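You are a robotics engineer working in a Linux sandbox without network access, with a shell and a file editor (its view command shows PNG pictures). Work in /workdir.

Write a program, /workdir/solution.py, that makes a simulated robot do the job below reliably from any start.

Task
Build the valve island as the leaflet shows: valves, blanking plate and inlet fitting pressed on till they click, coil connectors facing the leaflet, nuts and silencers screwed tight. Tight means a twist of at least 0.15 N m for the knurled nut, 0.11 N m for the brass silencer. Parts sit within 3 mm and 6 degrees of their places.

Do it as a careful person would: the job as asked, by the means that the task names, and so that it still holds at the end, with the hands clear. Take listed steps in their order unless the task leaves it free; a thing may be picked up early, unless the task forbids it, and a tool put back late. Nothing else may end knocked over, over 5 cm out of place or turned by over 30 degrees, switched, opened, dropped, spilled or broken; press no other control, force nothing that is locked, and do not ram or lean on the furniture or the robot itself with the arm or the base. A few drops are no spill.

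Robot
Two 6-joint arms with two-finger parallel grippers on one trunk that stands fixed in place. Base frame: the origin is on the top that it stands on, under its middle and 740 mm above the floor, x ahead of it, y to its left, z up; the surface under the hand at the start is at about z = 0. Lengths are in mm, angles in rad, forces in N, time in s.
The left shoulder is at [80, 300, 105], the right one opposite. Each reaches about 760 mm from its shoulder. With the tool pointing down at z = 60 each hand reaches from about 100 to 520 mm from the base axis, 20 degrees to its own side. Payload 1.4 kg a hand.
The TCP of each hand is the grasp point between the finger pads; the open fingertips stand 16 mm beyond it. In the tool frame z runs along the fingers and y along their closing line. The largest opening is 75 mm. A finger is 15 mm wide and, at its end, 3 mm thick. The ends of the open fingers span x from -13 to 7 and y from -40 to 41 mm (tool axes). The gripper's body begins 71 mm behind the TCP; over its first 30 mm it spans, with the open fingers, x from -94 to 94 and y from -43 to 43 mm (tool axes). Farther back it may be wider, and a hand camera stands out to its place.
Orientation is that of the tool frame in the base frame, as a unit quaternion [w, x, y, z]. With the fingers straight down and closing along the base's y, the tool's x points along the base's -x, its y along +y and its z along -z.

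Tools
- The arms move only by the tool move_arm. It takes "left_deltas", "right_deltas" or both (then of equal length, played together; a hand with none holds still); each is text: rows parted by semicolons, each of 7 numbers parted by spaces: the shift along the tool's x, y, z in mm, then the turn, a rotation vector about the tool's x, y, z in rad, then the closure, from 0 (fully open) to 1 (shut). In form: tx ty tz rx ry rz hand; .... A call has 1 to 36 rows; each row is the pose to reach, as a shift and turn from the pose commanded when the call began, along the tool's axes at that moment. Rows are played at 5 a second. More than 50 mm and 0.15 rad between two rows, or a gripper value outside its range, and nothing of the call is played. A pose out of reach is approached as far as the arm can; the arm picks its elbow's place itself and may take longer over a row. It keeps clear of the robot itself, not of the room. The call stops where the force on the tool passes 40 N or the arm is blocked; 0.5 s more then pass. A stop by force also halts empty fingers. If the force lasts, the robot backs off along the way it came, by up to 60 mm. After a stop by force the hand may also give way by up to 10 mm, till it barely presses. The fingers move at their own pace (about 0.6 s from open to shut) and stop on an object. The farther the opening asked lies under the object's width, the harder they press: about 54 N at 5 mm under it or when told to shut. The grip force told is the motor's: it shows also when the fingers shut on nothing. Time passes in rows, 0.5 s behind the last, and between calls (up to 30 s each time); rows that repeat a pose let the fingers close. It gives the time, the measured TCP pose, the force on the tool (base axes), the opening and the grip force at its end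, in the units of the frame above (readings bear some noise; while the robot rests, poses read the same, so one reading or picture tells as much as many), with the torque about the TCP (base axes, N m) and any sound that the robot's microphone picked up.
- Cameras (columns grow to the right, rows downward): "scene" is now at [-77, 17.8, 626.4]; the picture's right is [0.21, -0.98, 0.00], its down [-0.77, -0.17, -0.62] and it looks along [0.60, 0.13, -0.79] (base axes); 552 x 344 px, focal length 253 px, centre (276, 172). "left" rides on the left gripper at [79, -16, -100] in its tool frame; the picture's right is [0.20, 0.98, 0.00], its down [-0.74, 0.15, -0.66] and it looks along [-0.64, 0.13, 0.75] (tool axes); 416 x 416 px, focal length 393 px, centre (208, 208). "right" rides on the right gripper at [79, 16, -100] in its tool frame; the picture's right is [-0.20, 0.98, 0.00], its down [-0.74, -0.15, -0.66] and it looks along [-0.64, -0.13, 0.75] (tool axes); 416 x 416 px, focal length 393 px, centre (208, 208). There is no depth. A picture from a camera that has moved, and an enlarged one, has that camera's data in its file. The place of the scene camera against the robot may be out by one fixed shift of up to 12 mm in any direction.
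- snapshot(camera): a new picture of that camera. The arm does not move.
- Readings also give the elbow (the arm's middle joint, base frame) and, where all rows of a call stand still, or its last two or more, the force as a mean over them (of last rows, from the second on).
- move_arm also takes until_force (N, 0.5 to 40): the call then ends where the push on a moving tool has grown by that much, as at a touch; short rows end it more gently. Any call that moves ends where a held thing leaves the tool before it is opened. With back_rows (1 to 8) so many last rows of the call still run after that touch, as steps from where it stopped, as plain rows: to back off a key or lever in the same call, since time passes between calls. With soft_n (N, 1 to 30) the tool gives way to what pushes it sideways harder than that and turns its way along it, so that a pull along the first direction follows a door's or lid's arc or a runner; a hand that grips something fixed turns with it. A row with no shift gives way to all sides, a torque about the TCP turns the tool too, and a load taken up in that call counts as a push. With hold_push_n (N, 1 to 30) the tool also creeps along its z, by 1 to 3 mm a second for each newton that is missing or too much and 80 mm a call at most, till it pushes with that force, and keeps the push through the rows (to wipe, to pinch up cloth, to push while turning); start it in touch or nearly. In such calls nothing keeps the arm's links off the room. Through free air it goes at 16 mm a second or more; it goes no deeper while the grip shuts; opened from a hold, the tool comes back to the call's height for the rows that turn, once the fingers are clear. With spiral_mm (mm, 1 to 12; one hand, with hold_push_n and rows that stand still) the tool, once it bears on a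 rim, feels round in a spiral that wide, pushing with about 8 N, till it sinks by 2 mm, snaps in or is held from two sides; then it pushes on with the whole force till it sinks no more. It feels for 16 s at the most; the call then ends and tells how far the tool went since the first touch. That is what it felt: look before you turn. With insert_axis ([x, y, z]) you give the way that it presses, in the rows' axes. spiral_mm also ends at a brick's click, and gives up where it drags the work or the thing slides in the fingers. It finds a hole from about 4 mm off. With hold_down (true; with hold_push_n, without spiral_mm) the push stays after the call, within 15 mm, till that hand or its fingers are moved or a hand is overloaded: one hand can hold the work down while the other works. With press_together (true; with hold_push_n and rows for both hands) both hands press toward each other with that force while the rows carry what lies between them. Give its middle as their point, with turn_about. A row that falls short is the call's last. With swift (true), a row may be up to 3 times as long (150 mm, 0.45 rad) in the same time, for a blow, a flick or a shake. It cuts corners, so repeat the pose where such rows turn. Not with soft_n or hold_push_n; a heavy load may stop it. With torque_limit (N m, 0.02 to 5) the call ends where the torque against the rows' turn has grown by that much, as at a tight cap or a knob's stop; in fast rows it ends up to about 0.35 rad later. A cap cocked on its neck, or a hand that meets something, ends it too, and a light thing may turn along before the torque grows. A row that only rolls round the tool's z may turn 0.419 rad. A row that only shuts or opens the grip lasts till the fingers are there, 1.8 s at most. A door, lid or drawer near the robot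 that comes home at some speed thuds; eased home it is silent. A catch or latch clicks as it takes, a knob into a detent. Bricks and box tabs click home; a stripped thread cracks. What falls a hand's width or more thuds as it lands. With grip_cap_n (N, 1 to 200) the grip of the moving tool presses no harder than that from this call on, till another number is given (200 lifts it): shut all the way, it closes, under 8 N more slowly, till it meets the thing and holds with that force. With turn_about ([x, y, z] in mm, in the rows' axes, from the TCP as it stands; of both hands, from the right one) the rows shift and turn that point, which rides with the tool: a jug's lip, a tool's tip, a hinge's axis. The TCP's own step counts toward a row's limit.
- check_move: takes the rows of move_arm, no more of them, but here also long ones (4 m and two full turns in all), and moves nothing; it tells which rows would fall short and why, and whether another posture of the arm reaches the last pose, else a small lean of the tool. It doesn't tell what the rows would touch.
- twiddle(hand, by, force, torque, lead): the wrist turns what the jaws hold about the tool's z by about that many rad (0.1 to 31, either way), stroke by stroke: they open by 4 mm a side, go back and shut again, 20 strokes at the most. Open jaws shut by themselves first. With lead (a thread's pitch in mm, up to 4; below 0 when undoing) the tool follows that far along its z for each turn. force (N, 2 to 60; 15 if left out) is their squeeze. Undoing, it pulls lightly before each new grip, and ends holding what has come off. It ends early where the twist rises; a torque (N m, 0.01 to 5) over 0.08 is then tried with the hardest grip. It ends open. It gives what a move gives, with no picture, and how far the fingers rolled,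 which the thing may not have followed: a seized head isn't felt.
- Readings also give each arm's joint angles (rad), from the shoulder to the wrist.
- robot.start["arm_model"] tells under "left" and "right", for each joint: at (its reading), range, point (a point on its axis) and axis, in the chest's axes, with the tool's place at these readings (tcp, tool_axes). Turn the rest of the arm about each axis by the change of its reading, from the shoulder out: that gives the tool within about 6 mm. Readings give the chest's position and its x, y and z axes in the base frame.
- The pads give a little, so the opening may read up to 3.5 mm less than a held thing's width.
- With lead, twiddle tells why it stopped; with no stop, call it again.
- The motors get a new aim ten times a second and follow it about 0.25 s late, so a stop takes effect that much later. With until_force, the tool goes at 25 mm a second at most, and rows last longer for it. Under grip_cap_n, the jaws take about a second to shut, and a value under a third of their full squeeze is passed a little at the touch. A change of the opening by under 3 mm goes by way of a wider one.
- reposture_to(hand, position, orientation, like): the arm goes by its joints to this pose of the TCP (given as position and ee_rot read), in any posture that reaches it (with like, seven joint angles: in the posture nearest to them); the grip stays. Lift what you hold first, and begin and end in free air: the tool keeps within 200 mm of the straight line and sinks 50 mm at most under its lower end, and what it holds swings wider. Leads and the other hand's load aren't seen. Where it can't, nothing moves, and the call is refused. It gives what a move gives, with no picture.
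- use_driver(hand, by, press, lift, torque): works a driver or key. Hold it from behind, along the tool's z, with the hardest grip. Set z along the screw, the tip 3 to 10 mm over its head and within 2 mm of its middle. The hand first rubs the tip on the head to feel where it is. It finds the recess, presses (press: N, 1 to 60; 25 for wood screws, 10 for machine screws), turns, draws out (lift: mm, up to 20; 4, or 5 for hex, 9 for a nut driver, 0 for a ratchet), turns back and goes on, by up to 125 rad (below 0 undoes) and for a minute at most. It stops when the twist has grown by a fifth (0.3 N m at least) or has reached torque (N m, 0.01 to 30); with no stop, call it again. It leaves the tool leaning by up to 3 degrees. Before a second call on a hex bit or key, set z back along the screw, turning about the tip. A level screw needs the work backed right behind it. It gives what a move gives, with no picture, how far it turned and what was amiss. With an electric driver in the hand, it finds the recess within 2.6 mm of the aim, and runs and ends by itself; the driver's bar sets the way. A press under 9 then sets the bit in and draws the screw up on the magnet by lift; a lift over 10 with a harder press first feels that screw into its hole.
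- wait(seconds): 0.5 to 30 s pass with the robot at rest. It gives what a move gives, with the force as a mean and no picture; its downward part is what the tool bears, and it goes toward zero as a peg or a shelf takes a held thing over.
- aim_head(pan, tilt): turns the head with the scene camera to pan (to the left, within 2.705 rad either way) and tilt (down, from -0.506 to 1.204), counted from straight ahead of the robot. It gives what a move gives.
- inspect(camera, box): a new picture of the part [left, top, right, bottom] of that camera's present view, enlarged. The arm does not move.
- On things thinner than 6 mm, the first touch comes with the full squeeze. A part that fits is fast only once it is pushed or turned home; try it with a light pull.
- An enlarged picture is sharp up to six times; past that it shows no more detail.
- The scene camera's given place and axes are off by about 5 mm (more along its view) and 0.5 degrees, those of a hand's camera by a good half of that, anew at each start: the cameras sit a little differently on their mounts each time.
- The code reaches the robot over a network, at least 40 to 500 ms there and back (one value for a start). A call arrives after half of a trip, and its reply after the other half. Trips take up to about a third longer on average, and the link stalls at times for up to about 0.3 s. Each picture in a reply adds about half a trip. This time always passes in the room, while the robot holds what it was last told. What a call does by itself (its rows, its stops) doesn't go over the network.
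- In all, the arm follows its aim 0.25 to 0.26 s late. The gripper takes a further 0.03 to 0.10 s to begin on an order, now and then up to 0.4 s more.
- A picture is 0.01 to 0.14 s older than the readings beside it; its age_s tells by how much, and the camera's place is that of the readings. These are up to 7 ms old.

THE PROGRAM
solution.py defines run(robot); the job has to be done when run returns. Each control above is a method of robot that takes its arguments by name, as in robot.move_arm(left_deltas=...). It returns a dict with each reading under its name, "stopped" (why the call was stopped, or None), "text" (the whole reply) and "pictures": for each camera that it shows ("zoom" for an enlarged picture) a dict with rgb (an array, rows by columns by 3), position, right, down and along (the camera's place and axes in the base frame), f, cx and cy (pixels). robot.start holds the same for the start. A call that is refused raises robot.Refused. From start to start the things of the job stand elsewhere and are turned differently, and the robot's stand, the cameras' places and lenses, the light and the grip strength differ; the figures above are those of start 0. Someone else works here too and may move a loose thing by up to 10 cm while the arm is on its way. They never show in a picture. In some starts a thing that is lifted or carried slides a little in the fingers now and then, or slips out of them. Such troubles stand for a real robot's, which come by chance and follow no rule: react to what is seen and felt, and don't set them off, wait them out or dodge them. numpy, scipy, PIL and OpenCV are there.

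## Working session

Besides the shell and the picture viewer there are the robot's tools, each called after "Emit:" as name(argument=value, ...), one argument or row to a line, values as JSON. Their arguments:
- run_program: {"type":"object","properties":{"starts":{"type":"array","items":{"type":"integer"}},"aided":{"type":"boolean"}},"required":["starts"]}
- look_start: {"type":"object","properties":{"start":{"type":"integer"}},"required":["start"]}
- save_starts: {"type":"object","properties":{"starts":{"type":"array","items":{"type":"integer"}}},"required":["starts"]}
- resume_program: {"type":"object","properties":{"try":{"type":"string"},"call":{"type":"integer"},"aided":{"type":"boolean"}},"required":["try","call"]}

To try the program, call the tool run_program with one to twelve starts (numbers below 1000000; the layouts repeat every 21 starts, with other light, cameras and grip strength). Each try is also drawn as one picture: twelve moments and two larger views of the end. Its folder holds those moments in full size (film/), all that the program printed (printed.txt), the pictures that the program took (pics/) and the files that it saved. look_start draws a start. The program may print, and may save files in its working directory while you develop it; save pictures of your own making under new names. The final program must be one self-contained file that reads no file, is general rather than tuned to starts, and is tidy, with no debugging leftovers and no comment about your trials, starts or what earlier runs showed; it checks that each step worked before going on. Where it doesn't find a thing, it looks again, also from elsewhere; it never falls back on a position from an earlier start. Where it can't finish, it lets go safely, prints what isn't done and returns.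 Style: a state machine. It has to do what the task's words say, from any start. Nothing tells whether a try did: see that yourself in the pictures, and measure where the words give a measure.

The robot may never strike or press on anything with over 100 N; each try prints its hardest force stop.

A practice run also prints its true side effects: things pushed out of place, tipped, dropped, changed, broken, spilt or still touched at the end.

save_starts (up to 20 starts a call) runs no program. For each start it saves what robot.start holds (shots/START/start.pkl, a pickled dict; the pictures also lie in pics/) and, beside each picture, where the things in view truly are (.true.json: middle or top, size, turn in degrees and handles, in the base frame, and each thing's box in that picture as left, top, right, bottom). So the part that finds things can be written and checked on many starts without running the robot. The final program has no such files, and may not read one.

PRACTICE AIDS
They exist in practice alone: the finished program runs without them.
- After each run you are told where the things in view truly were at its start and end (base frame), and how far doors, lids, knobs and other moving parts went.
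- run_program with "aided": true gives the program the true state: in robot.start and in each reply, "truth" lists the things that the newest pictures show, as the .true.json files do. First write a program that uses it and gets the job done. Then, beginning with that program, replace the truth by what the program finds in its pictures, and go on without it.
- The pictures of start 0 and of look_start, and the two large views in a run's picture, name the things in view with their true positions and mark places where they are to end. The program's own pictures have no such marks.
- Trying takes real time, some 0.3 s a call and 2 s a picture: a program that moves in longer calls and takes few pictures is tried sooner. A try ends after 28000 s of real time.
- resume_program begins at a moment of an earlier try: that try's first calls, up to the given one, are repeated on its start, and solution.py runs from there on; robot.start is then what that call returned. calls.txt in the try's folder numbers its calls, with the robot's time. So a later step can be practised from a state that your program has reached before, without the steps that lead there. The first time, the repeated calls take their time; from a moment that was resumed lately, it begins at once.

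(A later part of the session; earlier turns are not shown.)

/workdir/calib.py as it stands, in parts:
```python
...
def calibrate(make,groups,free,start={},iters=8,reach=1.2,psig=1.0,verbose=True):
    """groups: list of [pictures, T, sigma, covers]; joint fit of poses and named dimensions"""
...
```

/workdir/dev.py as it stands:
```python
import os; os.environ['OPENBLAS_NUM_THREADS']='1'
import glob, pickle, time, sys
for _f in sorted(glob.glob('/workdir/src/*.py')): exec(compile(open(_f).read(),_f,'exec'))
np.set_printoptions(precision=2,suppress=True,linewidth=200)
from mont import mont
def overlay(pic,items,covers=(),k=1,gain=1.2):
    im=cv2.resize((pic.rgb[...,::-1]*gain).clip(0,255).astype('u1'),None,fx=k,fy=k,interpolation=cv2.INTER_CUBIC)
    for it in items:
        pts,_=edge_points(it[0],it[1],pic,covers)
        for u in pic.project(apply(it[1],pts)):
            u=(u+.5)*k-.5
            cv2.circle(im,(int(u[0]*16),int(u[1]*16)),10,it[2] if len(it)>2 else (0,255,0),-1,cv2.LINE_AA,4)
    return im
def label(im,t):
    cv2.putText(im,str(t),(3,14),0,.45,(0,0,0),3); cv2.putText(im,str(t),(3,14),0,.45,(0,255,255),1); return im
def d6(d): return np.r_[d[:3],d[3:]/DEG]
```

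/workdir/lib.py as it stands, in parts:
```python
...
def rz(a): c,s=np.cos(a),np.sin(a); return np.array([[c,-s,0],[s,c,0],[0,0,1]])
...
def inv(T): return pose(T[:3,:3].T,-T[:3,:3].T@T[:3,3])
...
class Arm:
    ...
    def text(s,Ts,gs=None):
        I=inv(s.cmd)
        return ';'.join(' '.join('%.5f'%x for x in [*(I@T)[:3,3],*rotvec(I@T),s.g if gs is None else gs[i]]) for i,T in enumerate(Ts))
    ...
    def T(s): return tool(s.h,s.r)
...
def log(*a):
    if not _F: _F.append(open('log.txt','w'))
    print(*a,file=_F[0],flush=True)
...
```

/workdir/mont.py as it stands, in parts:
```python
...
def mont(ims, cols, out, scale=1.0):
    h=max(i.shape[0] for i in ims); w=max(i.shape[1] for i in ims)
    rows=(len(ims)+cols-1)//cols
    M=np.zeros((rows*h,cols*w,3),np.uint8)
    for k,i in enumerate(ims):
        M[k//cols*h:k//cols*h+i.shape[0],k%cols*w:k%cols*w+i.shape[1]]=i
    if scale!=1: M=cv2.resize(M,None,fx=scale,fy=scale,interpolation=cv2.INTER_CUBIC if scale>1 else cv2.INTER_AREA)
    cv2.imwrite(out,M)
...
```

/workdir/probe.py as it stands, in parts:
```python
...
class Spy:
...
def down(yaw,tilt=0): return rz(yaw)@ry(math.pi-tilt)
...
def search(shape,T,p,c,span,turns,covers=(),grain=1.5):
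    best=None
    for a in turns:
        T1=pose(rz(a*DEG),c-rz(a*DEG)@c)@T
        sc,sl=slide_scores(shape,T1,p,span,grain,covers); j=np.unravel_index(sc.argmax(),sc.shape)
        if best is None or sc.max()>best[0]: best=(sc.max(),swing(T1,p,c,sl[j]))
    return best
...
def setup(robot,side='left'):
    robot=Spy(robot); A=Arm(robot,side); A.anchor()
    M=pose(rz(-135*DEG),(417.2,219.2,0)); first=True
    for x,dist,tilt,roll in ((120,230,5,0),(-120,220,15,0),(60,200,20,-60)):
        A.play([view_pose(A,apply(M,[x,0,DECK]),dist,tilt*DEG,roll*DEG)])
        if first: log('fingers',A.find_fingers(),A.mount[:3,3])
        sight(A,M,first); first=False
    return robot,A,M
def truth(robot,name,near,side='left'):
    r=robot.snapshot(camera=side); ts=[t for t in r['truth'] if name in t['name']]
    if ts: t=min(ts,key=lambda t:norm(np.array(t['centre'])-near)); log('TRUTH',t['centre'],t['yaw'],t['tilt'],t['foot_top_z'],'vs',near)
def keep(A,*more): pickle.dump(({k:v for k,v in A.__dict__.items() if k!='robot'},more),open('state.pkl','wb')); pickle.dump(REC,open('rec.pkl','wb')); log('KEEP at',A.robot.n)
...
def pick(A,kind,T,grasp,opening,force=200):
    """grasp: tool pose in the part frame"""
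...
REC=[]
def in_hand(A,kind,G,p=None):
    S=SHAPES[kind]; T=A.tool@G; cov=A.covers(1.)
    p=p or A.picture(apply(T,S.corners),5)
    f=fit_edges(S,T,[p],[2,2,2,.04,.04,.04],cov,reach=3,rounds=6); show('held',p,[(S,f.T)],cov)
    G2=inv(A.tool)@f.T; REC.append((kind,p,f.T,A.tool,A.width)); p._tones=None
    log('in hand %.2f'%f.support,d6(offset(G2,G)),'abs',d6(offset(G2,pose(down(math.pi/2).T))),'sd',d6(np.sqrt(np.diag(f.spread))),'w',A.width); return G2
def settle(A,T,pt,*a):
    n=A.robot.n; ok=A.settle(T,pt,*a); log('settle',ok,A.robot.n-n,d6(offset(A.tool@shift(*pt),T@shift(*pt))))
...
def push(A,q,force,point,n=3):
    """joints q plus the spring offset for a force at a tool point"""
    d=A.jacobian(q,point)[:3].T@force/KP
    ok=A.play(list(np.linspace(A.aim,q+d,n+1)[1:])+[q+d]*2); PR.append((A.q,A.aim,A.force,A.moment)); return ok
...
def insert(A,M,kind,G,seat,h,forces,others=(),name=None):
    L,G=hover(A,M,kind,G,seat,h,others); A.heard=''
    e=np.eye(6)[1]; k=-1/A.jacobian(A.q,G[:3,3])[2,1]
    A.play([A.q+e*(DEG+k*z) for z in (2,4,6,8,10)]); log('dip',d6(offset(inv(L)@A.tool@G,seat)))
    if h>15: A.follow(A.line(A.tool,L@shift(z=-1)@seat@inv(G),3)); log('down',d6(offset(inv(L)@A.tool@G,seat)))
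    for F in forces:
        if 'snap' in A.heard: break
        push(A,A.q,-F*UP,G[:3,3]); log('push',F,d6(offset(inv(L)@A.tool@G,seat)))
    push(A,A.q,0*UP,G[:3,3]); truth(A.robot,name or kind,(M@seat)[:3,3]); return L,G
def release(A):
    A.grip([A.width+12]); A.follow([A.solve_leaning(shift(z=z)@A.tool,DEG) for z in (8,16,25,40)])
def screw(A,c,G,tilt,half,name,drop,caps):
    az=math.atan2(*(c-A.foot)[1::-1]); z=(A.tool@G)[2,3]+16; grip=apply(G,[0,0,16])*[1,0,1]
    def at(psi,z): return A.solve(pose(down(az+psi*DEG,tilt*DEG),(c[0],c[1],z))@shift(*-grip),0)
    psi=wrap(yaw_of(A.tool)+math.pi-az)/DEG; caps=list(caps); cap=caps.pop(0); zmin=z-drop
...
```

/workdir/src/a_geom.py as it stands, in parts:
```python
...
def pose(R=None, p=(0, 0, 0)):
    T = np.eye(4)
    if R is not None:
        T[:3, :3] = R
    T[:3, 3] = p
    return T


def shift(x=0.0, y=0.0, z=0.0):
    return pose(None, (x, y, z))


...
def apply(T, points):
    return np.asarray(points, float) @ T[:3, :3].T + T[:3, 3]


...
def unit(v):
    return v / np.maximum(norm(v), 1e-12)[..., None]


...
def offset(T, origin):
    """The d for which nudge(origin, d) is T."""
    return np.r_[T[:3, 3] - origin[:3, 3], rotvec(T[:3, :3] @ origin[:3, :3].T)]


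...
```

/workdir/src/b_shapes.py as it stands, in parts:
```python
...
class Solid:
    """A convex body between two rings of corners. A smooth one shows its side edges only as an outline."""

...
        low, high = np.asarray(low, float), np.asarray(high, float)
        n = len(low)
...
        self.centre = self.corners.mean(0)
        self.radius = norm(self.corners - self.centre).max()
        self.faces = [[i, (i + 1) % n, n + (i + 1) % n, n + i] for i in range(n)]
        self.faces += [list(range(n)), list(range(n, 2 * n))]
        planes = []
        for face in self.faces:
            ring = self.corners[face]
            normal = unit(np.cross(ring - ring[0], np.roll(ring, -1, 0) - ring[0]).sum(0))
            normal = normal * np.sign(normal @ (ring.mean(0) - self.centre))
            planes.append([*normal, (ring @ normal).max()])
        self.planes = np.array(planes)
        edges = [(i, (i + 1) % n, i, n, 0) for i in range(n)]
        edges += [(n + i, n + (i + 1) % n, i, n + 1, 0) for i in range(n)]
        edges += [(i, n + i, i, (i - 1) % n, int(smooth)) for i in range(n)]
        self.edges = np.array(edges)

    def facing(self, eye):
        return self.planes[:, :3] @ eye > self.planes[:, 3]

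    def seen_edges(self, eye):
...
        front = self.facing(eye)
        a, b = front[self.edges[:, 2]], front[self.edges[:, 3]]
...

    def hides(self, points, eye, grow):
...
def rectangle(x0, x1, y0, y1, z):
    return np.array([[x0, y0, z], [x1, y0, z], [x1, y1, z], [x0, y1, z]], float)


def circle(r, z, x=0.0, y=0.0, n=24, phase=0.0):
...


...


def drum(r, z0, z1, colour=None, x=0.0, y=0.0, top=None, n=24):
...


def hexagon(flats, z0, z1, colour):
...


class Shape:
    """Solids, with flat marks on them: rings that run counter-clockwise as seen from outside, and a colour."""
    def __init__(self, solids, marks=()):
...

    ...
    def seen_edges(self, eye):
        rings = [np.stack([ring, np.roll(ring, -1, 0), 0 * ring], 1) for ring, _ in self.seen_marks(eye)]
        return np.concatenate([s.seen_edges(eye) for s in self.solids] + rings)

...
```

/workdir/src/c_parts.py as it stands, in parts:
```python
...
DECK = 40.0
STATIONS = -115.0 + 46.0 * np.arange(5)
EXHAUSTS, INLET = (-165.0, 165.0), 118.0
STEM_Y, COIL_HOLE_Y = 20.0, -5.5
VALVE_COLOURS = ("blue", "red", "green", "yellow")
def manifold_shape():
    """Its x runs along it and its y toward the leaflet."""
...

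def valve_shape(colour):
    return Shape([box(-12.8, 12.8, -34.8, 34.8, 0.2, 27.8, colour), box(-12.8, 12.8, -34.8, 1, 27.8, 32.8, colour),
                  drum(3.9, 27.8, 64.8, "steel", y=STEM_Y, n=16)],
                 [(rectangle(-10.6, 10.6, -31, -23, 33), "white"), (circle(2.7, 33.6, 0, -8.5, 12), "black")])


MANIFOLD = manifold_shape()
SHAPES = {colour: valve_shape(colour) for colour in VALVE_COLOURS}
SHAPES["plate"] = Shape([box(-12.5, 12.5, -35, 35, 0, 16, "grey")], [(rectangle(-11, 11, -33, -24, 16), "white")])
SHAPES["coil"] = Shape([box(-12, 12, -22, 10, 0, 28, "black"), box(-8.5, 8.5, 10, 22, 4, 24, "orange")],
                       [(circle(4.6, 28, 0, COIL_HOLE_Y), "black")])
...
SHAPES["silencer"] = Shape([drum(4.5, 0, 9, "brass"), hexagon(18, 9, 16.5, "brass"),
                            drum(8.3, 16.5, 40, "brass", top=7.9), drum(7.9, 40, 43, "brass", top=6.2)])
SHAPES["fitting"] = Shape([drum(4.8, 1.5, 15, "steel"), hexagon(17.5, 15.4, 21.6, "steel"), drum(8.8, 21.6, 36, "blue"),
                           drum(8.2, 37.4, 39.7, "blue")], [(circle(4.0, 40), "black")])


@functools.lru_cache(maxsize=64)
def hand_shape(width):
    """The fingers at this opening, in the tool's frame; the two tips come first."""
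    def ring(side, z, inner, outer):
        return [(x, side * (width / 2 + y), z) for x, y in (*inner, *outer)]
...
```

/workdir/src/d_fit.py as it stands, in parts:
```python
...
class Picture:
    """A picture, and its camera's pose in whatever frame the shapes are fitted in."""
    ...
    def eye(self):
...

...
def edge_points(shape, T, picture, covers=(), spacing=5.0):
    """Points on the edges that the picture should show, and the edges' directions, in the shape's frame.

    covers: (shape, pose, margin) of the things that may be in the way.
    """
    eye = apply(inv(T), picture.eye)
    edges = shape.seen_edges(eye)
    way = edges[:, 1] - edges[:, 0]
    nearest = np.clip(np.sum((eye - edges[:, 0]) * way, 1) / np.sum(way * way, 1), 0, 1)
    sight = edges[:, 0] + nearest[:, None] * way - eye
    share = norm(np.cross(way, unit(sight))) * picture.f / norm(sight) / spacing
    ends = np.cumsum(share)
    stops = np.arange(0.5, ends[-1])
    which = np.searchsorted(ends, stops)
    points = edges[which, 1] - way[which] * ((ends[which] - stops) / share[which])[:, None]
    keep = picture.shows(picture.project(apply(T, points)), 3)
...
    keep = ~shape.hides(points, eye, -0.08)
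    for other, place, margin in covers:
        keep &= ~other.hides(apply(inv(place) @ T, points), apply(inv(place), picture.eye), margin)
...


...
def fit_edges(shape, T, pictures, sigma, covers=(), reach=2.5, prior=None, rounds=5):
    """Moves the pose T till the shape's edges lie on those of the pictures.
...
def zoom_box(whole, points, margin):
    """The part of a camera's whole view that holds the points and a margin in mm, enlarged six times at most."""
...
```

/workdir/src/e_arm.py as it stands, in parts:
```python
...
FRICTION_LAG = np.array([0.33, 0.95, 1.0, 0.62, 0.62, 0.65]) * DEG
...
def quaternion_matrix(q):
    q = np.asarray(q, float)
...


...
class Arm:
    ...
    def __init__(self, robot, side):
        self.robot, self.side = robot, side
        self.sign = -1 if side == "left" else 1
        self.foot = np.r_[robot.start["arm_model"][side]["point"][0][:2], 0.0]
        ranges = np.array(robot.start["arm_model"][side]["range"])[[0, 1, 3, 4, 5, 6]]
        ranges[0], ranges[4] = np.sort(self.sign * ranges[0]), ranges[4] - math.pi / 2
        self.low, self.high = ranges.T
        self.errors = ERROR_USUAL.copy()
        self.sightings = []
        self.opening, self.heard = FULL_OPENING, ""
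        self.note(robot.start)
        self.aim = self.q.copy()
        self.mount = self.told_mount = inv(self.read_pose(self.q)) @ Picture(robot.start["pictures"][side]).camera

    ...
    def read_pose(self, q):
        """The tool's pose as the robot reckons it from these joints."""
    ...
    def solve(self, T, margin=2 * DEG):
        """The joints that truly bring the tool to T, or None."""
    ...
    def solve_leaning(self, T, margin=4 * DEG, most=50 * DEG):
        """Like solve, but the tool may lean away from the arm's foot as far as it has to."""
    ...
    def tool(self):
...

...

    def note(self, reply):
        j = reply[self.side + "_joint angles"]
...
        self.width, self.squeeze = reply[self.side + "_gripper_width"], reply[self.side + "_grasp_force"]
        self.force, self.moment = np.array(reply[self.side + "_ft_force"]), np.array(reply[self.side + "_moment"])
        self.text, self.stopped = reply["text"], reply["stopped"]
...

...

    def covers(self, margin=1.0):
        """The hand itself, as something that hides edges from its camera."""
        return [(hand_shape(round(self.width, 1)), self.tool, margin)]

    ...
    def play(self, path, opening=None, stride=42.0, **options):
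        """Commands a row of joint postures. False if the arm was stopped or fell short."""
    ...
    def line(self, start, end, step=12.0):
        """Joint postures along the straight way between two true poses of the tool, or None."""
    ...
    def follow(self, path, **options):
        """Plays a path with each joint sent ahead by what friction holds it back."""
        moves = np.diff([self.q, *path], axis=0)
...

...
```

View /workdir/tmp/a.png

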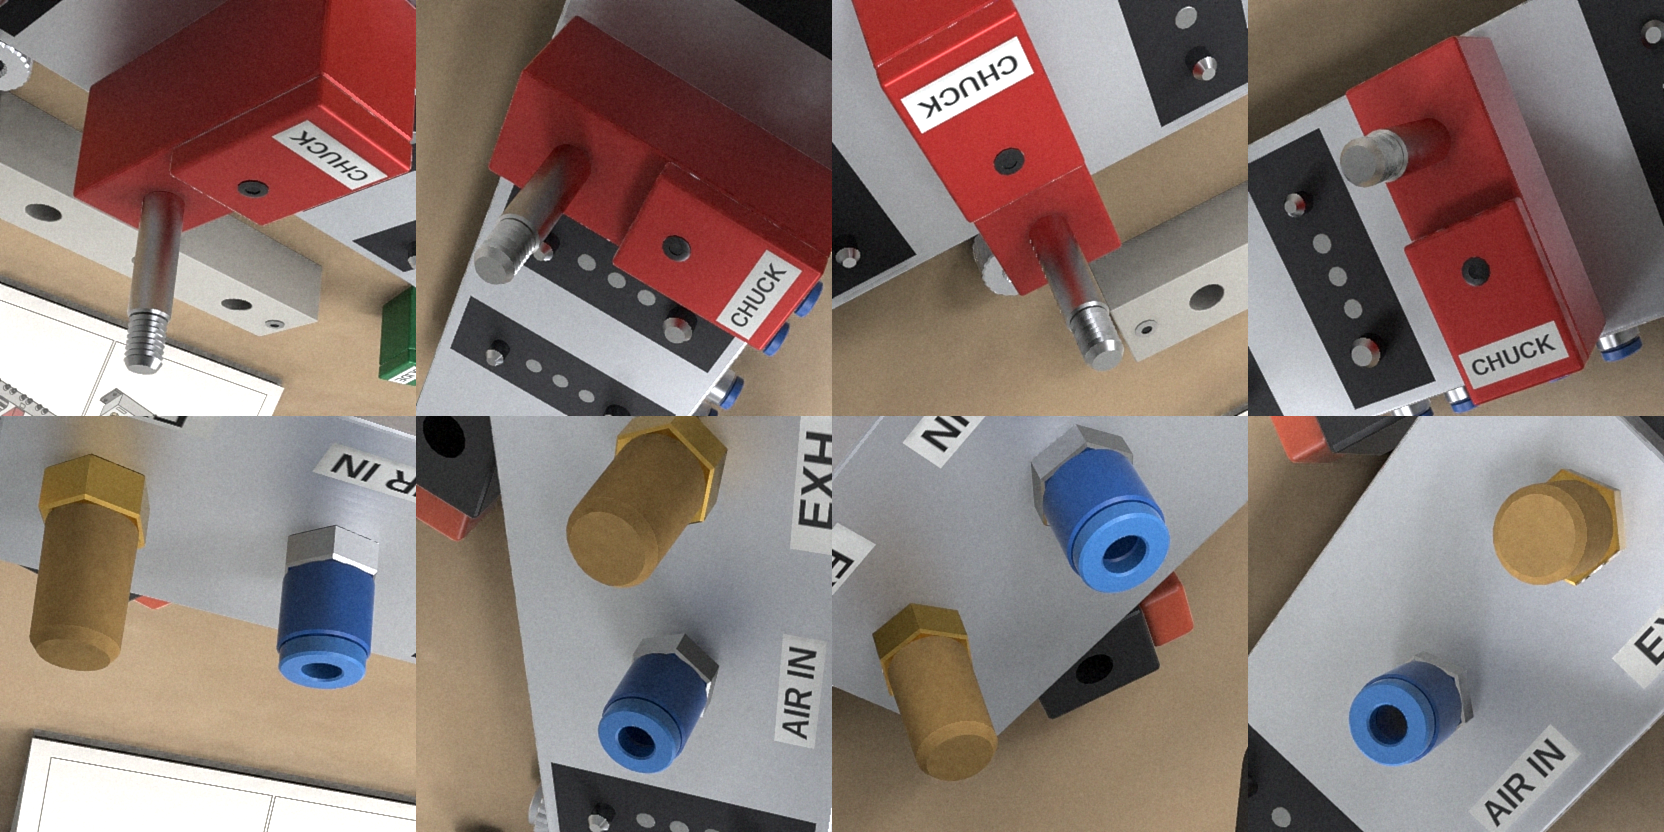

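```bash
cd /workdir; python3 - <<'EOF'
s=open('src/b_shapes.py').read()
s=s.replace('''    def __init__(self, low, high, colour=None, smooth=False):''','''    def __init__(self, low, high, colour=None, smooth=False, fillet=0.0):''')
s=s.replace('''self.corners, self.colour = np.vstack([low, high]), colour''','''self.corners, self.colour, self.fillet = np.vstack([low, high]), colour, fillet''')
s=s.replace('''    def seen_edges(self, eye):
        front = self.facing(eye)
        a, b = front[self.edges[:, 2]], front[self.edges[:, 3]]
        return self.corners[self.edges[np.where(self.edges[:, 4], a ^ b, a | b), :2]]
''','''    def seen_edges(self, eye):
        """For each edge in sight: its two ends, and the shift to where its rounding makes it appear."""
        front = self.facing(eye)
        a, b = front[self.edges[:, 2]], front[self.edges[:, 3]]
        seen = np.where(self.edges[:, 4], a ^ b, a | b)
        ends, normals = self.corners[self.edges[seen, :2]], self.planes[self.edges[seen, 2:4], :3].sum(1)
        outward = np.cross(ends[:, 1] - ends[:, 0], ends[:, 0] - eye)
        outward = np.where((a ^ b)[seen, None], outward * np.sign(np.sum(outward * normals, 1))[:, None], normals)
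        return np.concatenate([ends, (self.fillet * (unit(outward) - normals))[:, None]], 1)
''')
s=s.replace('''def box(x0, x1, y0, y1, z0, z1, colour=None):
    return Solid(rectangle(x0, x1, y0, y1, z0), rectangle(x0, x1, y0, y1, z1), colour)''','''def box(x0, x1, y0, y1, z0, z1, colour=None, fillet=0.0):
    return Solid(rectangle(x0, x1, y0, y1, z0), rectangle(x0, x1, y0, y1, z1), colour, fillet=fillet)''')
s=s.replace('np.stack([ring, np.roll(ring, -1, 0)], 1)','np.stack([ring, np.roll(ring, -1, 0), 0 * ring], 1)')
open('src/b_shapes.py','w').write(s)
s=open('src/d_fit.py').read()
s=s.replace('''    points, way = points[keep], unit(way[which][keep])
''','''    points, which = points[keep], which[keep]
''')
s=s.replace('''    return points[keep], way[keep]
''','''    return points[keep] + edges[which[keep], 2], unit(way[which[keep]])
''')
open('src/d_fit.py','w').write(s)
s=open('src/e_arm.py').read()
a=s.index('    def note('); b=s.index('    def covers(')
s=s[:a]+'''    def refine(self, q, told):
        """Sets the joints from rough ones and the tool's pose as told, whose position is told more finely."""
        here, weight = self.read_pose(q), 1 / np.array([0.07, 0.07, 0.07, 8e-4, 8e-4, 8e-4])
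        J = np.array([offset(self.read_pose(q + d), here) * weight for d in 1e-5 * np.eye(6)]).T / 1e-5
        return J, offset(told, here) * weight

    def note(self, reply):
        j = reply[self.side + "_joint angles"]
        self.q = np.array([self.sign * j[0], j[1], j[3], j[4], self.sign * (j[5] - math.pi / 2), self.sign * j[6]])
        self.refine(pose(quaternion_matrix(reply[self.side + "_ee_rot"]), reply[self.side + "_position"]), 8e-4, 5e-4)
        self.width, self.squeeze = reply[self.side + "_gripper_width"], reply[self.side + "_grasp_force"]
        self.force, self.moment = np.array(reply[self.side + "_ft_force"]), np.array(reply[self.side + "_moment"])
        self.text, self.stopped = reply["text"], reply["stopped"]
        self.heard += "".join(line for line in self.text.lower().splitlines() if line.startswith("heard"))

    def picture(self, points=None, margin=0.0):
        """A picture of the hand's camera, enlarged round these points of the base frame if any are given."""
        if points is None:
            picture = Picture(self.robot.snapshot(camera=self.side)["pictures"][self.side])
        else:
            whole = Picture(self.robot.start["pictures"][self.side], self.tool @ self.mount)
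            reply = self.robot.inspect(camera=self.side, box=zoom_box(whole, points, margin))
            picture = Picture(reply["pictures"]["zoom"])
        self.refine(picture.camera @ inv(self.told_mount), 1e-4, 0.02)
        picture.camera = self.tool @ self.mount
        return picture

'''.replace('''    def refine(self, q, told):
        """Sets the joints from rough ones and the tool's pose as told, whose position is told more finely."""
        here, weight = self.read_pose(q), 1 / np.array([0.07, 0.07, 0.07, 8e-4, 8e-4, 8e-4])
        J = np.array([offset(self.read_pose(q + d), here) * weight for d in 1e-5 * np.eye(6)]).T / 1e-5
        return J, offset(told, here) * weight
''','''    def refine(self, told, turn_spread, joint_spread):
        """Corrects the joints with a pose of the tool as the robot tells it."""
        here, weight = self.read_pose(self.q), 1 / np.repeat([0.07, turn_spread], 3)
        J = np.array([offset(self.read_pose(self.q + d), here) * weight for d in 1e-5 * np.eye(6)]).T / 1e-5
        self.q = self.q + np.linalg.solve(J.T @ J + np.eye(6) / joint_spread ** 2, J.T @ (offset(told, here) * weight))
''')+s[b:]
s=s.replace('''        self.mount = inv(self.read_pose(self.q))''','''        self.mount = self.told_mount = inv(self.read_pose(self.q))''')
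s=s.replace('''        moves = np.diff([self.q, *path], axis=0)
        return self.play(list(path + np.clip(moves / (0.4 * DEG), -1, 1) * FRICTION_LAG * 0.85), **options)''','''        moves = np.diff([self.q, *path], axis=0)
        ahead = list(path + np.clip(moves / (0.4 * DEG), -1, 1) * FRICTION_LAG * 0.85)
        return self.play(ahead + [ahead[-1], path[-1]], **options)''')
open('src/e_arm.py','w').write(s)
EOF
cat > t10.py <<'EOF'
from calib import *
from probe import search
a=pickle.load(open('runs/023_start33/tour0.pkl','rb')); b=[t for t in pickle.load(open('runs/020_start33/tour.pkl','rb')) if t[0]=='ends']
M=pose(rz(-135*DEG),(417.2,219.2,0))
def moved(S,T): 
    return [Solid(*np.split(apply(T,s.corners),2),s.colour,bool(s.edges[-1,4]),s.fillet) for s in S.solids],[(apply(T,r),c) for r,c in S.marks]
def valve(w=13,l=35,h=28,h2=33,w2=12.5,y2=1,l2=34.5,f=.7,r=4.2,z1=56,r2=3.7,z2=64.5,r3=2.6,z3=66,lx=11,ly0=-31,ly1=-23,by=-8.5,br=2.7,bz=.6,sy=20,z0=0):
    return Shape([box(-w,w,-l,l,z0,h,fillet=f),box(-w2,w2,-l2,y2,h,h2,fillet=f),drum(r,h,z1,y=sy),drum(r2,z1,z2,y=sy),drum(r2,z2,z3,y=sy,top=r3)],[(rectangle(-lx,lx,ly0,ly1,h2+.1),0),(circle(br,h2+bz,0,by),0)])
def sil(fl=18,z0=9.2,z1=16.6,r1=8.1,z2=41,r2=8.,r3=6,z3=43): return Shape([hexagon(fl,z0,z1,0),drum(r1,z1+.4,z2,top=r2),drum(r2,z2,z3,top=r3)])
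def fit(z0=14.3,fl=17.6,z1=20.6,r1=8.8,z2=35.6,r2=8.3,z3=37.5,z4=39.6,hr=4,z5=40): return Shape([hexagon(fl,z0,z1,0),drum(r1,z1+.4,z2),drum(r2,z3,z4)],[(circle(hr,z5),0)])
ims=[]
for tour,items in ((a,[(valve,shift(-23,0,40))]),(b,[(sil,pose(rz(260*DEG),(165,0,31))),(fit,pose(rz(200*DEG),(118,0,26)))])):
    P=[]
    for _,p0,p1,p2 in tour:
        cov=[(hand_shape(75),p1.camera@inv(pose(np.array([[.2,.98,0],[-.74,.15,-.66],[-.64,.13,.75]]).T,(77,-17,-98))),3)]
        L=fit_edges(MANIFOLD,M,[p0],[9,9,9,.03,.03,.03],cov+[(m(),M@t,2) for m,t in items],reach=8,rounds=8).T
        for reach in (3,1): f=fit_edges(MANIFOLD,L,[p1,p2],[3,3,3,.005,.005,.005],cov+[(m(),L@t,1.5) for m,t in items],reach=reach); L=f.T
        print('%.2f'%f.support,d6(np.sqrt(np.diag(f.spread))))
        for p in (p1,p2): p.camera=inv(L)@p.camera
        if f.support>.7: P+=[p1,p2]
    for m,t in items:
        g=[[P,t,[.5,.5,.5,.01,.01,.02],()]]
        th=calibrate(m,g,[k for k in inspect.signature(m).parameters if k not in {'valve':['z3'],'sil':['z3'],'fit':['z5']}[m.__name__]],iters=10,reach=1); print(d6(offset(g[0][1],t)))
        ims+=[overlay(p,[(m(**th),g[0][1])]) for p in P[3:6:2]]
mont(ims,3,'tmp/a.png')
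EOF
python3 t10.py
```

```text
0.96 [0.104 0.037 0.128 0.061 0.068 0.038]
0.96 [0.172 0.054 0.131 0.042 0.057 0.06 ]
0.99 [0.08  0.08  0.142 0.063 0.061 0.019]
0.98 [0.079 0.063 0.093 0.063 0.074 0.058]
0.98 [0.072 0.069 0.128 0.092 0.1   0.02 ]
0.98 [0.051 0.068 0.075 0.082 0.081 0.039]
0.99 [0.133 0.045 0.123 0.052 0.055 0.044]
w=12.81(0.01) l=34.87(0.02) h=27.99(0.03) h2=33.93(0.04) w2=12.87(0.01) y2=1.69(0.03) l2=34.47(0.02) f=0.38(0.04) r=4.34(0.01) z1=55.72(0.04) r2=3.86(0.01) z2=64.12(0.04) r3=2.99(0.02) lx=11.01(0.02) ly0=-31.10(0.02) ly1=-22.78(0.02) by=-7.97(0.04) br=2.86(0.02) bz=0.35(0.05) sy=19.40(0.02) z0=0.61(0.05)
[ 0.475 -0.197  0.233  0.201 -0.331 -0.054]
0.93 [0.102 0.109 0.164 0.066 0.076 0.049]
0.45 [0.238 0.228 0.195 0.064 0.092 0.127]
0.95 [0.072 0.048 0.071 0.041 0.046 0.019]
0.98 [0.085 0.148 0.2   0.064 0.056 0.053]
0.98 [0.109 0.086 0.111 0.091 0.116 0.032]
0.98 [0.054 0.123 0.269 0.079 0.073 0.035]
0.98 [0.104 0.113 0.125 0.05  0.045 0.048]
fl=18.21(0.02) z0=9.54(0.04) z1=17.21(0.03) r1=8.44(0.01) z2=40.90(0.03) r2=8.00(0.01) r3=6.49(0.01)
[ 0.126  0.057  0.19   0.359 -0.012 -0.364]
z0=14.74(0.05) fl=17.51(0.02) z1=20.71(0.04) r1=8.83(0.01) z2=36.63(0.04) r2=8.29(0.01) z3=36.85(0.04) z4=39.80(0.03) hr=3.87(0.01)
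[-0.041  0.2   -0.253  0.481 -0.036 -0.26 ]
```

```bash
cd /workdir; python3 - <<'EOF'
s=open('src/c_parts.py').read()
a=s.index('def valve_shape'); b=s.index('@functools')
s=s[:a]+'''def valve_shape(colour):
    return Shape([box(-12.9, 12.9, -35, 35, 0.4, 28, colour, 0.6), box(-12.9, 12.9, -34.5, 1.8, 28, 34, colour, 0.6),
                  drum(4.35, 28, 55.8, "steel", y=STEM_Y, n=16), drum(3.85, 55.8, 64.2, "steel", y=STEM_Y, n=16),
                  drum(3.85, 64.2, 66, "steel", y=STEM_Y, top=3, n=16)],
                 [(rectangle(-11, 11, -31.1, -22.8, 34.1), "white"), (circle(2.85, 34.3, 0, -8, 12), "black")])


MANIFOLD = manifold_shape()
SHAPES = {colour: valve_shape(colour) for colour in VALVE_COLOURS}
SHAPES["plate"] = Shape([box(-12.9, 12.9, -35, 35, 0.4, 16, "grey", 0.6)],
                        [(rectangle(-11, 11, -31.1, -22.8, 16.1), "white")])
SHAPES["coil"] = Shape([box(-12, 12, -22, 10, 0, 28, "black", 1), box(-8.5, 8.5, 10, 22, 4, 24, "orange", 1.5)],
                       [(circle(4.8, 28, 0, COIL_HOLE_Y), "black")])
SHAPES["nut"] = Shape([drum(8, 0, 4, "steel"), drum(11.2, 4, 15.6, "steel")], [(circle(5.2, 16), "black")])
SHAPES["silencer"] = Shape([drum(4.5, 0, 9.5, "brass"), hexagon(18.2, 9.5, 17.2, "brass"),
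                            drum(8.45, 17.2, 40.9, "brass", top=8), drum(8, 40.9, 43, "brass", top=6.5)])
SHAPES["fitting"] = Shape([drum(4.8, 1.5, 14.6, "steel"), hexagon(17.5, 14.6, 20.7, "steel"),
                           drum(8.83, 20.7, 36.5, "blue"), drum(8.3, 36.9, 39.7, "blue")],
                          [(circle(3.9, 40), "black")])


'''+s[b:]
s=s.replace('STEM_Y, COIL_HOLE_Y = 20.0, -5.5','STEM_Y, COIL_HOLE_Y = 19.1, -6.0')
open('src/c_parts.py','w').write(s)
s=open('probe.py').read()
s=s.replace('''    f=fit_edges(S,T,[p],[2,2,2,.04,.04,.04],cov,reach=3,rounds=6); show''','''    T1=pose(T[:3,:3],search(S,T,p,apply(T,S.centre),7,(0,),cov,.5)[1][:3,3])
    f=fit_edges(S,T1,[p],[1.5,1.5,1.5,.015,.015,.015],cov,reach=1.2,rounds=5,prior=T); show''')
s=s.replace('''    if h>15: A.follow''','''    if h>15 and offset(inv(L)@A.tool@G,seat)[2]<35: A.follow''')
s=s.replace('''    def at(psi,z): return A.solve(pose(down(az+psi*DEG,tilt*DEG),(c[0],c[1],z))@shift(*-grip),0)''','''    def at(psi,z): return A.solve_leaning(pose(down(az+psi*DEG,tilt*DEG),(c[0],c[1],z))@shift(*-grip),0)''')
s+='''
def press_top(A,L,spot,tilt,forces):
    A.opening=0; T=L@pose(down(90*DEG,tilt*DEG),spot)@shift(-1.5,0,-16)
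    A.follow([A.solve_leaning(shift(z=z)@T,DEG) for z in (40,40,40,25,12,4)]); settle(A,shift(z=3)@T,[0,0,16],1,2,2*DEG)
    for F in forces:
        push(A,A.q,-F*UP,[1.5,0,16]); log('top',F,apply(inv(L)@A.tool,[1.5,0,16])-spot)
    push(A,A.q,0*UP,[0,0,16]); A.follow([A.solve_leaning(shift(z=z)@A.tool,DEG) for z in (8,16,25,45)])
'''
open('probe.py','w').write(s)
EOF
cat > solution.py <<'EOF'
import sys; sys.path.insert(0,'/workdir')
from probe import *
def run(robot):
    robot,A,M=setup(robot)
    G=pick(A,'red',pose(rz(-131*DEG),(332,321,0)),pose(down(90*DEG,12*DEG),(0,-5,23)),44)
    seat=shift(STATIONS[2],0,DECK)
    L,G=insert(A,M,'red',G,seat,10.5,(3,),); release(A); others=[(SHAPES['red'],seat)]
    press_top(A,L,np.array([STATIONS[2],-4,74]),5,(2,4,6,8,11,14))
    G=pick(A,'coil',pose(rz(-86*DEG),(189,86,0)),pose(down(90*DEG,18*DEG),(0,-7,22)),44)
    s2=seat@shift(0,STEM_Y+6,28)
    insert(A,M,'coil',G,s2,41.5,(2,),others); release(A); others+=[(SHAPES['coil'],s2)]
    truth(robot,'coil',(M@s2)[:3,3])
    G=pick(A,'nut',pose(rz(-140*DEG),(252,28,0)),pose(down(90*DEG,15*DEG),(0,-2,19)),44)
    s3=seat@shift(0,STEM_Y,56)
    L,G=insert(A,M,'nut',G,s3,13.5,(3,),others)
    keep(A,M,L,G,s3)
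    screw(A,(L@s3)[:3,3],G,15,60,'nut',4,(20,30,40,200)); release(A)
    truth(robot,'coil',(M@s2)[:3,3])
    A.opening=75
    tour(A,M,[('valve',[STATIONS[2],15,82],38)])
    pickle.dump(REC,open('rec.pkl','wb'))
EOF
cat > lg <<'EOF'
#!/bin/bash
d=$(ls -d /workdir/runs/*|tail -1); grep -v "^   #.*[0-9] $" $d/log.txt | tail -n +${1:-8} | sed 's/  */ /g; s/\(\.[0-9][0-9]\)[0-9]/\1/g; s/ vs .*//; s/ sd .*//' | cut -c1-130
EOF
chmod +x lg
```

```text
(no output)
```

Emit:
run_program(
  starts=[33],
  aided=true,
)

```text
start 33: the program crashed; ended at 418 s after 227 calls; force stops 0; side effects: vi nut3 is still touched; picture: runs/024_start33/film.png
truly, at the start (base frame, mm): solenoid coil middle [189.0, 86.0, 14.0], turned -86.0 degrees; solenoid coil middle [243.0, 239.0, 14.0], turned 96.0 degrees; solenoid coil middle [351.0, 70.0, 14.0], turned -71.0 degrees; solenoid coil middle [365.0, -156.0, 14.0], turned 155.0 degrees; blue valve middle [379.0, 493.0, 33.0], turned 15.0 degrees; knurled nut middle [120.0, -30.0, 8.0], turned -1.0 degrees; red valve middle [332.0, 321.0, 33.0], turned -131.0 degrees; knurled nut middle [479.0, 166.0, 8.0], turned -68.0 degrees; green valve middle [651.0, 332.0, 33.0], turned -19.0 degrees; knurled nut middle [155.0, -70.0, 8.0], turned 25.0 degrees; yellow valve middle [780.0, 536.0, 33.0], turned 60.0 degrees; knurled nut middle [252.0, 28.0, 8.0], turned -178.0 degrees; brass silencer middle [699.0, 397.0, 22.0], turned -70.0 degrees; brass silencer middle [303.0, -30.0, 22.0], turned -172.0 degrees; blue inlet fitting middle [472.0, 387.0, 20.0], turned 91.0 degrees; blanking plate middle [538.0, 460.0, 8.0], turned 92.0 degrees
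truly, at the end (base frame, mm): solenoid coil middle [451.0, 218.0, 82.0], turned -135.0 degrees; solenoid coil middle [243.0, 239.0, 14.0], turned 96.0 degrees; solenoid coil middle [351.0, 70.0, 14.0], turned -71.0 degrees; solenoid coil middle [365.0, -156.0, 14.0], turned 155.0 degrees; blue valve middle [379.0, 493.0, 33.0], turned 15.0 degrees; knurled nut middle [120.0, -30.0, 8.0], turned -1.0 degrees; red valve middle [433.0, 236.0, 73.0], turned -134.0 degrees; knurled nut middle [479.0, 166.0, 8.0], turned -68.0 degrees; green valve middle [651.0, 332.0, 33.0], turned -19.0 degrees; knurled nut middle [155.0, -70.0, 8.0], turned 25.0 degrees; yellow valve middle [780.0, 536.0, 33.0], turned 60.0 degrees; knurled nut middle [447.0, 222.0, 104.0], turned 166.0 degrees; brass silencer middle [699.0, 397.0, 22.0], turned -70.0 degrees; brass silencer middle [303.0, -30.0, 22.0], turned -172.0 degrees; blue inlet fitting middle [472.0, 387.0, 20.0], turned 91.0 degrees; blanking plate middle [538.0, 460.0, 8.0], turned 92.0 degrees
Traceback (most recent call last):
  File "solution.py", line 17, in run
    screw(A,(L@s3)[:3,3],G,15,60,'nut',4,(20,30,40,200)); release(A)
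    ~~~~~^^^^^^^^^^^^^^^^^^^^^^^^^^^^^^^^^^^^^^^^^^^^^^^
  File "/workdir/probe.py", line 137, in screw
    log('stroke',i,cap,'Mz',A.moment[2],'F',A.force,'w',A.width,'pos',apply(A.tool,grip)-c); tight=A.moment[2]>.13; assert A.width>10
                                                                                                                           ^^^^^^^^^^
AssertionError
```

```bash
cd /workdir; bash lg
```

```text
look red 0.49 0.85 [ 1.41 -0.22 -0.40 0.18 0.51 0.42 ]
settle True 1 [ 0.65 -0.61 -0.04 0.01 -0.10 -0.23]
at grasp [ 0.64 -0.60 -0.04 0.01 -0.10 -0.23]
in hand 0.81 [0.02 0.90 0.64 0.08 0.18 0.08] abs [ 0.73 1.16 24.04 0.05 12.28 -0.10]
in hand 0.78 [ 0.4 0.04 -0.20 0.01 0.27 -0.13] abs [ 1.13 1.20 23.83 0.07 12.55 -0.23]
hover 0.98 man [ 0.40 -2.07 0.32 0.29 0.34 -0.17] err [ 0.38 -3.87 17.93 0.40 -0.17 0.20]
settle False 16 [-0.51 0.70 -0.46 0.16 0.17 -0.03]
in hand 0.76 [-0.08 0.10 0.11 -0.06 -0.03 -0.20] abs [ 1.04 1.31 23.95 0.03 12.52 -0.44]
hover 0.99 man [ 0.76 -1.86 0.5 0.29 0.33 -0.07 ] err [ 0.56 0.00 10.32 -0.09 0.05 0.08]
settle True 2 [ 0.35 0.03 0.36 0.09 -0.11 0.01]
dip [ 0.24 -0.59 0.37 -1.19 -0.56 0.01]
push 3 [ 0.37 -0.60 0.16 -1.21 -0.55 -0.00]
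TRUTH [434.0, 235.0, 74.0] -135.0 1 [40.0, 107.0]
settle False 16 [-4.18 2.35 7.72 1.19 0.21 -0.43]
top 2 [ 1.26 -5.53 10.74]
top 4 [ 1.07 -5.65 10.68]
top 6 [ 1.27 -5.71 10.60]
top 8 [ 1.15 -6.09 10.24]
top 11 [ 1.57 -6.03 10.14]
top 14 [ 1.66 -7.29 8.98]
look coil 0.49 0.90 [ 3.57 -1.13 -0.62 -0.13 0.37 0.21 ]
settle True 1 [ 0.68 -0.32 -0.32 -0.04 -0.10 0.32]
at grasp [ 0.67 -0.33 -0.32 -0.04 -0.10 0.32]
in hand 0.84 [ 0.87 0.84 -0.11 -0.44 0.17 -0.87] abs [ 1.48 1.42 22.43 -0.37 18.29 -0.61]
in hand 0.85 [ 0.31 -0.00 -0.56 0.03 -0.01 -0.20] abs [ 1.79 1.42 21.86 -0.30 18.27 -0.81]
hover 0.99 man [-0.80 -2.28 1.11 0.19 0.17 -0.17] err [-2.83 -5.52 45.14 -0.37 -0.10 0.95]
settle True 6 [ 0.09 0.24 -0.62 0.34 -0.34 -0.15]
in hand 0.82 [ 0.03 0.04 -0.04 -0.08 0.01 -0.00] abs [ 1.82 1.46 21.82 -0.38 18.29 -0.84]
hover 0.99 man [-0.73 -1.81 0.83 0.11 0.10 -0.06] err [ 0.81 0.91 41.66 -0.04 0.55 -0.19]
settle True 6 [-0.06 -0.28 -0.48 0.59 -0.40 -0.24]
dip [ 0.38 -0.45 32.05 -1.22 0.03 -0.22]
down [-1.25 0.44 1.28 0.15 0.77 -0.05]
push 2 [-1.22 0.46 0.80 0.04 0.81 -0.06]
TRUTH [450.0, 217.0, 83.0] -136.0 1 [69.0, 98.0]
TRUTH [450.0, 217.0, 82.0] -136.0 0 [68.0, 96.0]
look nut 0.50 0.97 [ 1.19 -3.83 1.97 -0.04 -0.01 -0.24]
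settle True 1 [ 0.13 0.17 0.66 -0.08 0.15 -0.22]
at grasp [ 0.17 0.19 0.66 -0.08 0.15 -0.22]
in hand 0.91 [-0.08 1.34 0.75 -0.21 -0.23 0.40] abs [ 3.03 1.28 20.27 -0.48 14.72 0.16]
in hand 0.93 [ 0.04 -0.04 -0.06 0.17 0.01 0.11 ] abs [ 3.07 1.24 20.21 -0.32 14.74 0.29]
hover 0.98 man [-1.14 -1.97 1.20 0.23 0.22 -0.18] err [-2.78 -2.43 15.66 -0.26 -0.18 0.48]
settle True 6 [ 0.08 -0.13 -0.14 0.33 0.44 -0.24]
in hand 0.94 [-0.21 0.04 0.24 0.06 -0.15 0.17] abs [ 2.85 1.29 20.45 -0.28 14.58 0.48 ]
hover 1.00 man [-0.75 -1.28 0.94 0.13 0.16 -0.08] err [ 1.15 1.21 14.03 -0.41 -0.09 -0.41]
settle True 1 [ 0.12 -0.38 0.43 0.29 0.50 -0.37]
dip [-0.90 0.64 8.11 -1.24 -0.37 -0.34]
push 3 [-1.10 0.47 8.10 -1.23 -0.39 -0.31]
TRUTH [448.0, 221.0, 112.0] -173.0 1 [103.0, 120.0]
KEEP at 131
stroke 0 20 Mz 0.02 F [-0.3 -0.5 -0.5] w 21.8 pos [-1.34 -0.38 23.43]
TRUTH [447.0, 222.0, 111.0] 161.0 0 [103.0, 119.0]
stroke 1 20 Mz 0.06 F [-1.7 -0.3 0. ] w 21.8 pos [-1.18 -0.55 23.20]
TRUTH [447.0, 222.0, 111.0] 41.0 0 [103.0, 119.0]
stroke 2 20 Mz 0.06 F [-2. -0.8 0.2] w 21.8 pos [-1.43 -0.59 22.8 ]
TRUTH [447.0, 222.0, 111.0] -78.0 0 [103.0, 119.0]
stroke 3 20 Mz 0.05 F [-2. -0.5 -0.4] w 21.8 pos [-1.68 -0.10 22.70]
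TRUTH [447.0, 222.0, 110.0] 163.0 0 [102.0, 118.0]
stroke 4 20 Mz 0.03 F [-0.6 -0.5 -0.7] w 22.1 pos [-1.61 -0.41 21.77]
TRUTH [447.0, 222.0, 110.0] 43.0 0 [102.0, 118.0]
stroke 5 20 Mz 0.04 F [0. 0.4 1.5] w 22.1 pos [-1.88 -0.55 21.22]
TRUTH [447.0, 222.0, 109.0] -76.0 0 [101.0, 117.0]
stroke 6 20 Mz 0.03 F [-1.4 0.7 0.4] w 22.1 pos [-1.71 -0.10 21.02]
TRUTH [447.0, 222.0, 109.0] 165.0 0 [101.0, 117.0]
stroke 7 20 Mz 0.07 F [-2.6 -0.3 0.5] w 22.1 pos [-1.42 -0.37 20.85]
TRUTH [447.0, 222.0, 108.0] 46.0 0 [100.0, 116.0]
stroke 8 20 Mz 0.1 F [-1.6 0.3 0. ] w 22.1 pos [-1.54 -0.31 20.33]
TRUTH [447.0, 222.0, 108.0] -73.0 0 [100.0, 116.0]
stroke 9 20 Mz 0.08 F [ 0.5 -0.7 1.7] w 22.1 pos [-1.41 -0.48 20.03]
TRUTH [447.0, 222.0, 108.0] 168.0 0 [100.0, 116.0]
stroke 10 20 Mz 0.03 F [-2.2 0.5 0.6] w 22.1 pos [-1.90 0.20 20.20]
TRUTH [447.0, 222.0, 107.0] 49.0 0 [99.0, 115.0]
stroke 11 20 Mz 0.01 F [-3.5 0.3 -0.8] w 22.1 pos [-1.79 -0.21 20.66]
TRUTH [447.0, 222.0, 107.0] -70.0 0 [99.0, 115.0]
stroke 12 20 Mz 0.02 F [-2.6 0. -0.3] w 22.1 pos [-1.49 -0.24 20.75]
TRUTH [447.0, 222.0, 106.0] 171.0 0 [98.0, 114.0]
stroke 13 20 Mz 0.01 F [-1.6 0. 0. ] w 22.1 pos [-1.69 -0.21 20.08]
TRUTH [447.0, 222.0, 106.0] 52.0 0 [98.0, 114.0]
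stroke 14 20 Mz 0.0 F [-1.4 -0.1 -0.1] w 22.1 pos [-1.56 -0.19 20.44]
TRUTH [447.0, 222.0, 106.0] -67.0 0 [98.0, 114.0]
stroke 15 20 Mz 0.07 F [-1.3 -0.4 0.3] w 22.1 pos [-1.36 0.03 19.87]
TRUTH [447.0, 222.0, 105.0] 174.0 0 [97.0, 113.0]
stroke 16 20 Mz 0.07 F [-2.5 -0.1 0.6] w 21.8 pos [-1.54 -0.25 20.07]
TRUTH [447.0, 222.0, 105.0] 56.0 0 [97.0, 113.0]
stroke 17 20 Mz 0.04 F [-2. 0.5 -0.7] w 21.6 pos [-1.33 0.12 19.63]
TRUTH [447.0, 222.0, 104.0] -60.0 0 [96.0, 112.0]
stroke 18 20 Mz 0.15 F [-1.7 1. 0. ] w 21.6 pos [-1.67 -0.35 19.72]
TRUTH [447.0, 222.0, 104.0] -178.0 0 [96.0, 112.0]
 #227 move_arm {'grip_cap_n': 30} t 418.2 F [1.4, -1.6, 1.0] M [-0.03, 0.05, 0.01] w 0.0 38.3 stopped in row 16 (left hand): the h
stroke 19 30 Mz 0.01 F [ 1.4 -1.6 1. ] w 0.0 pos [ 9.81 -9.65 25.61]
```

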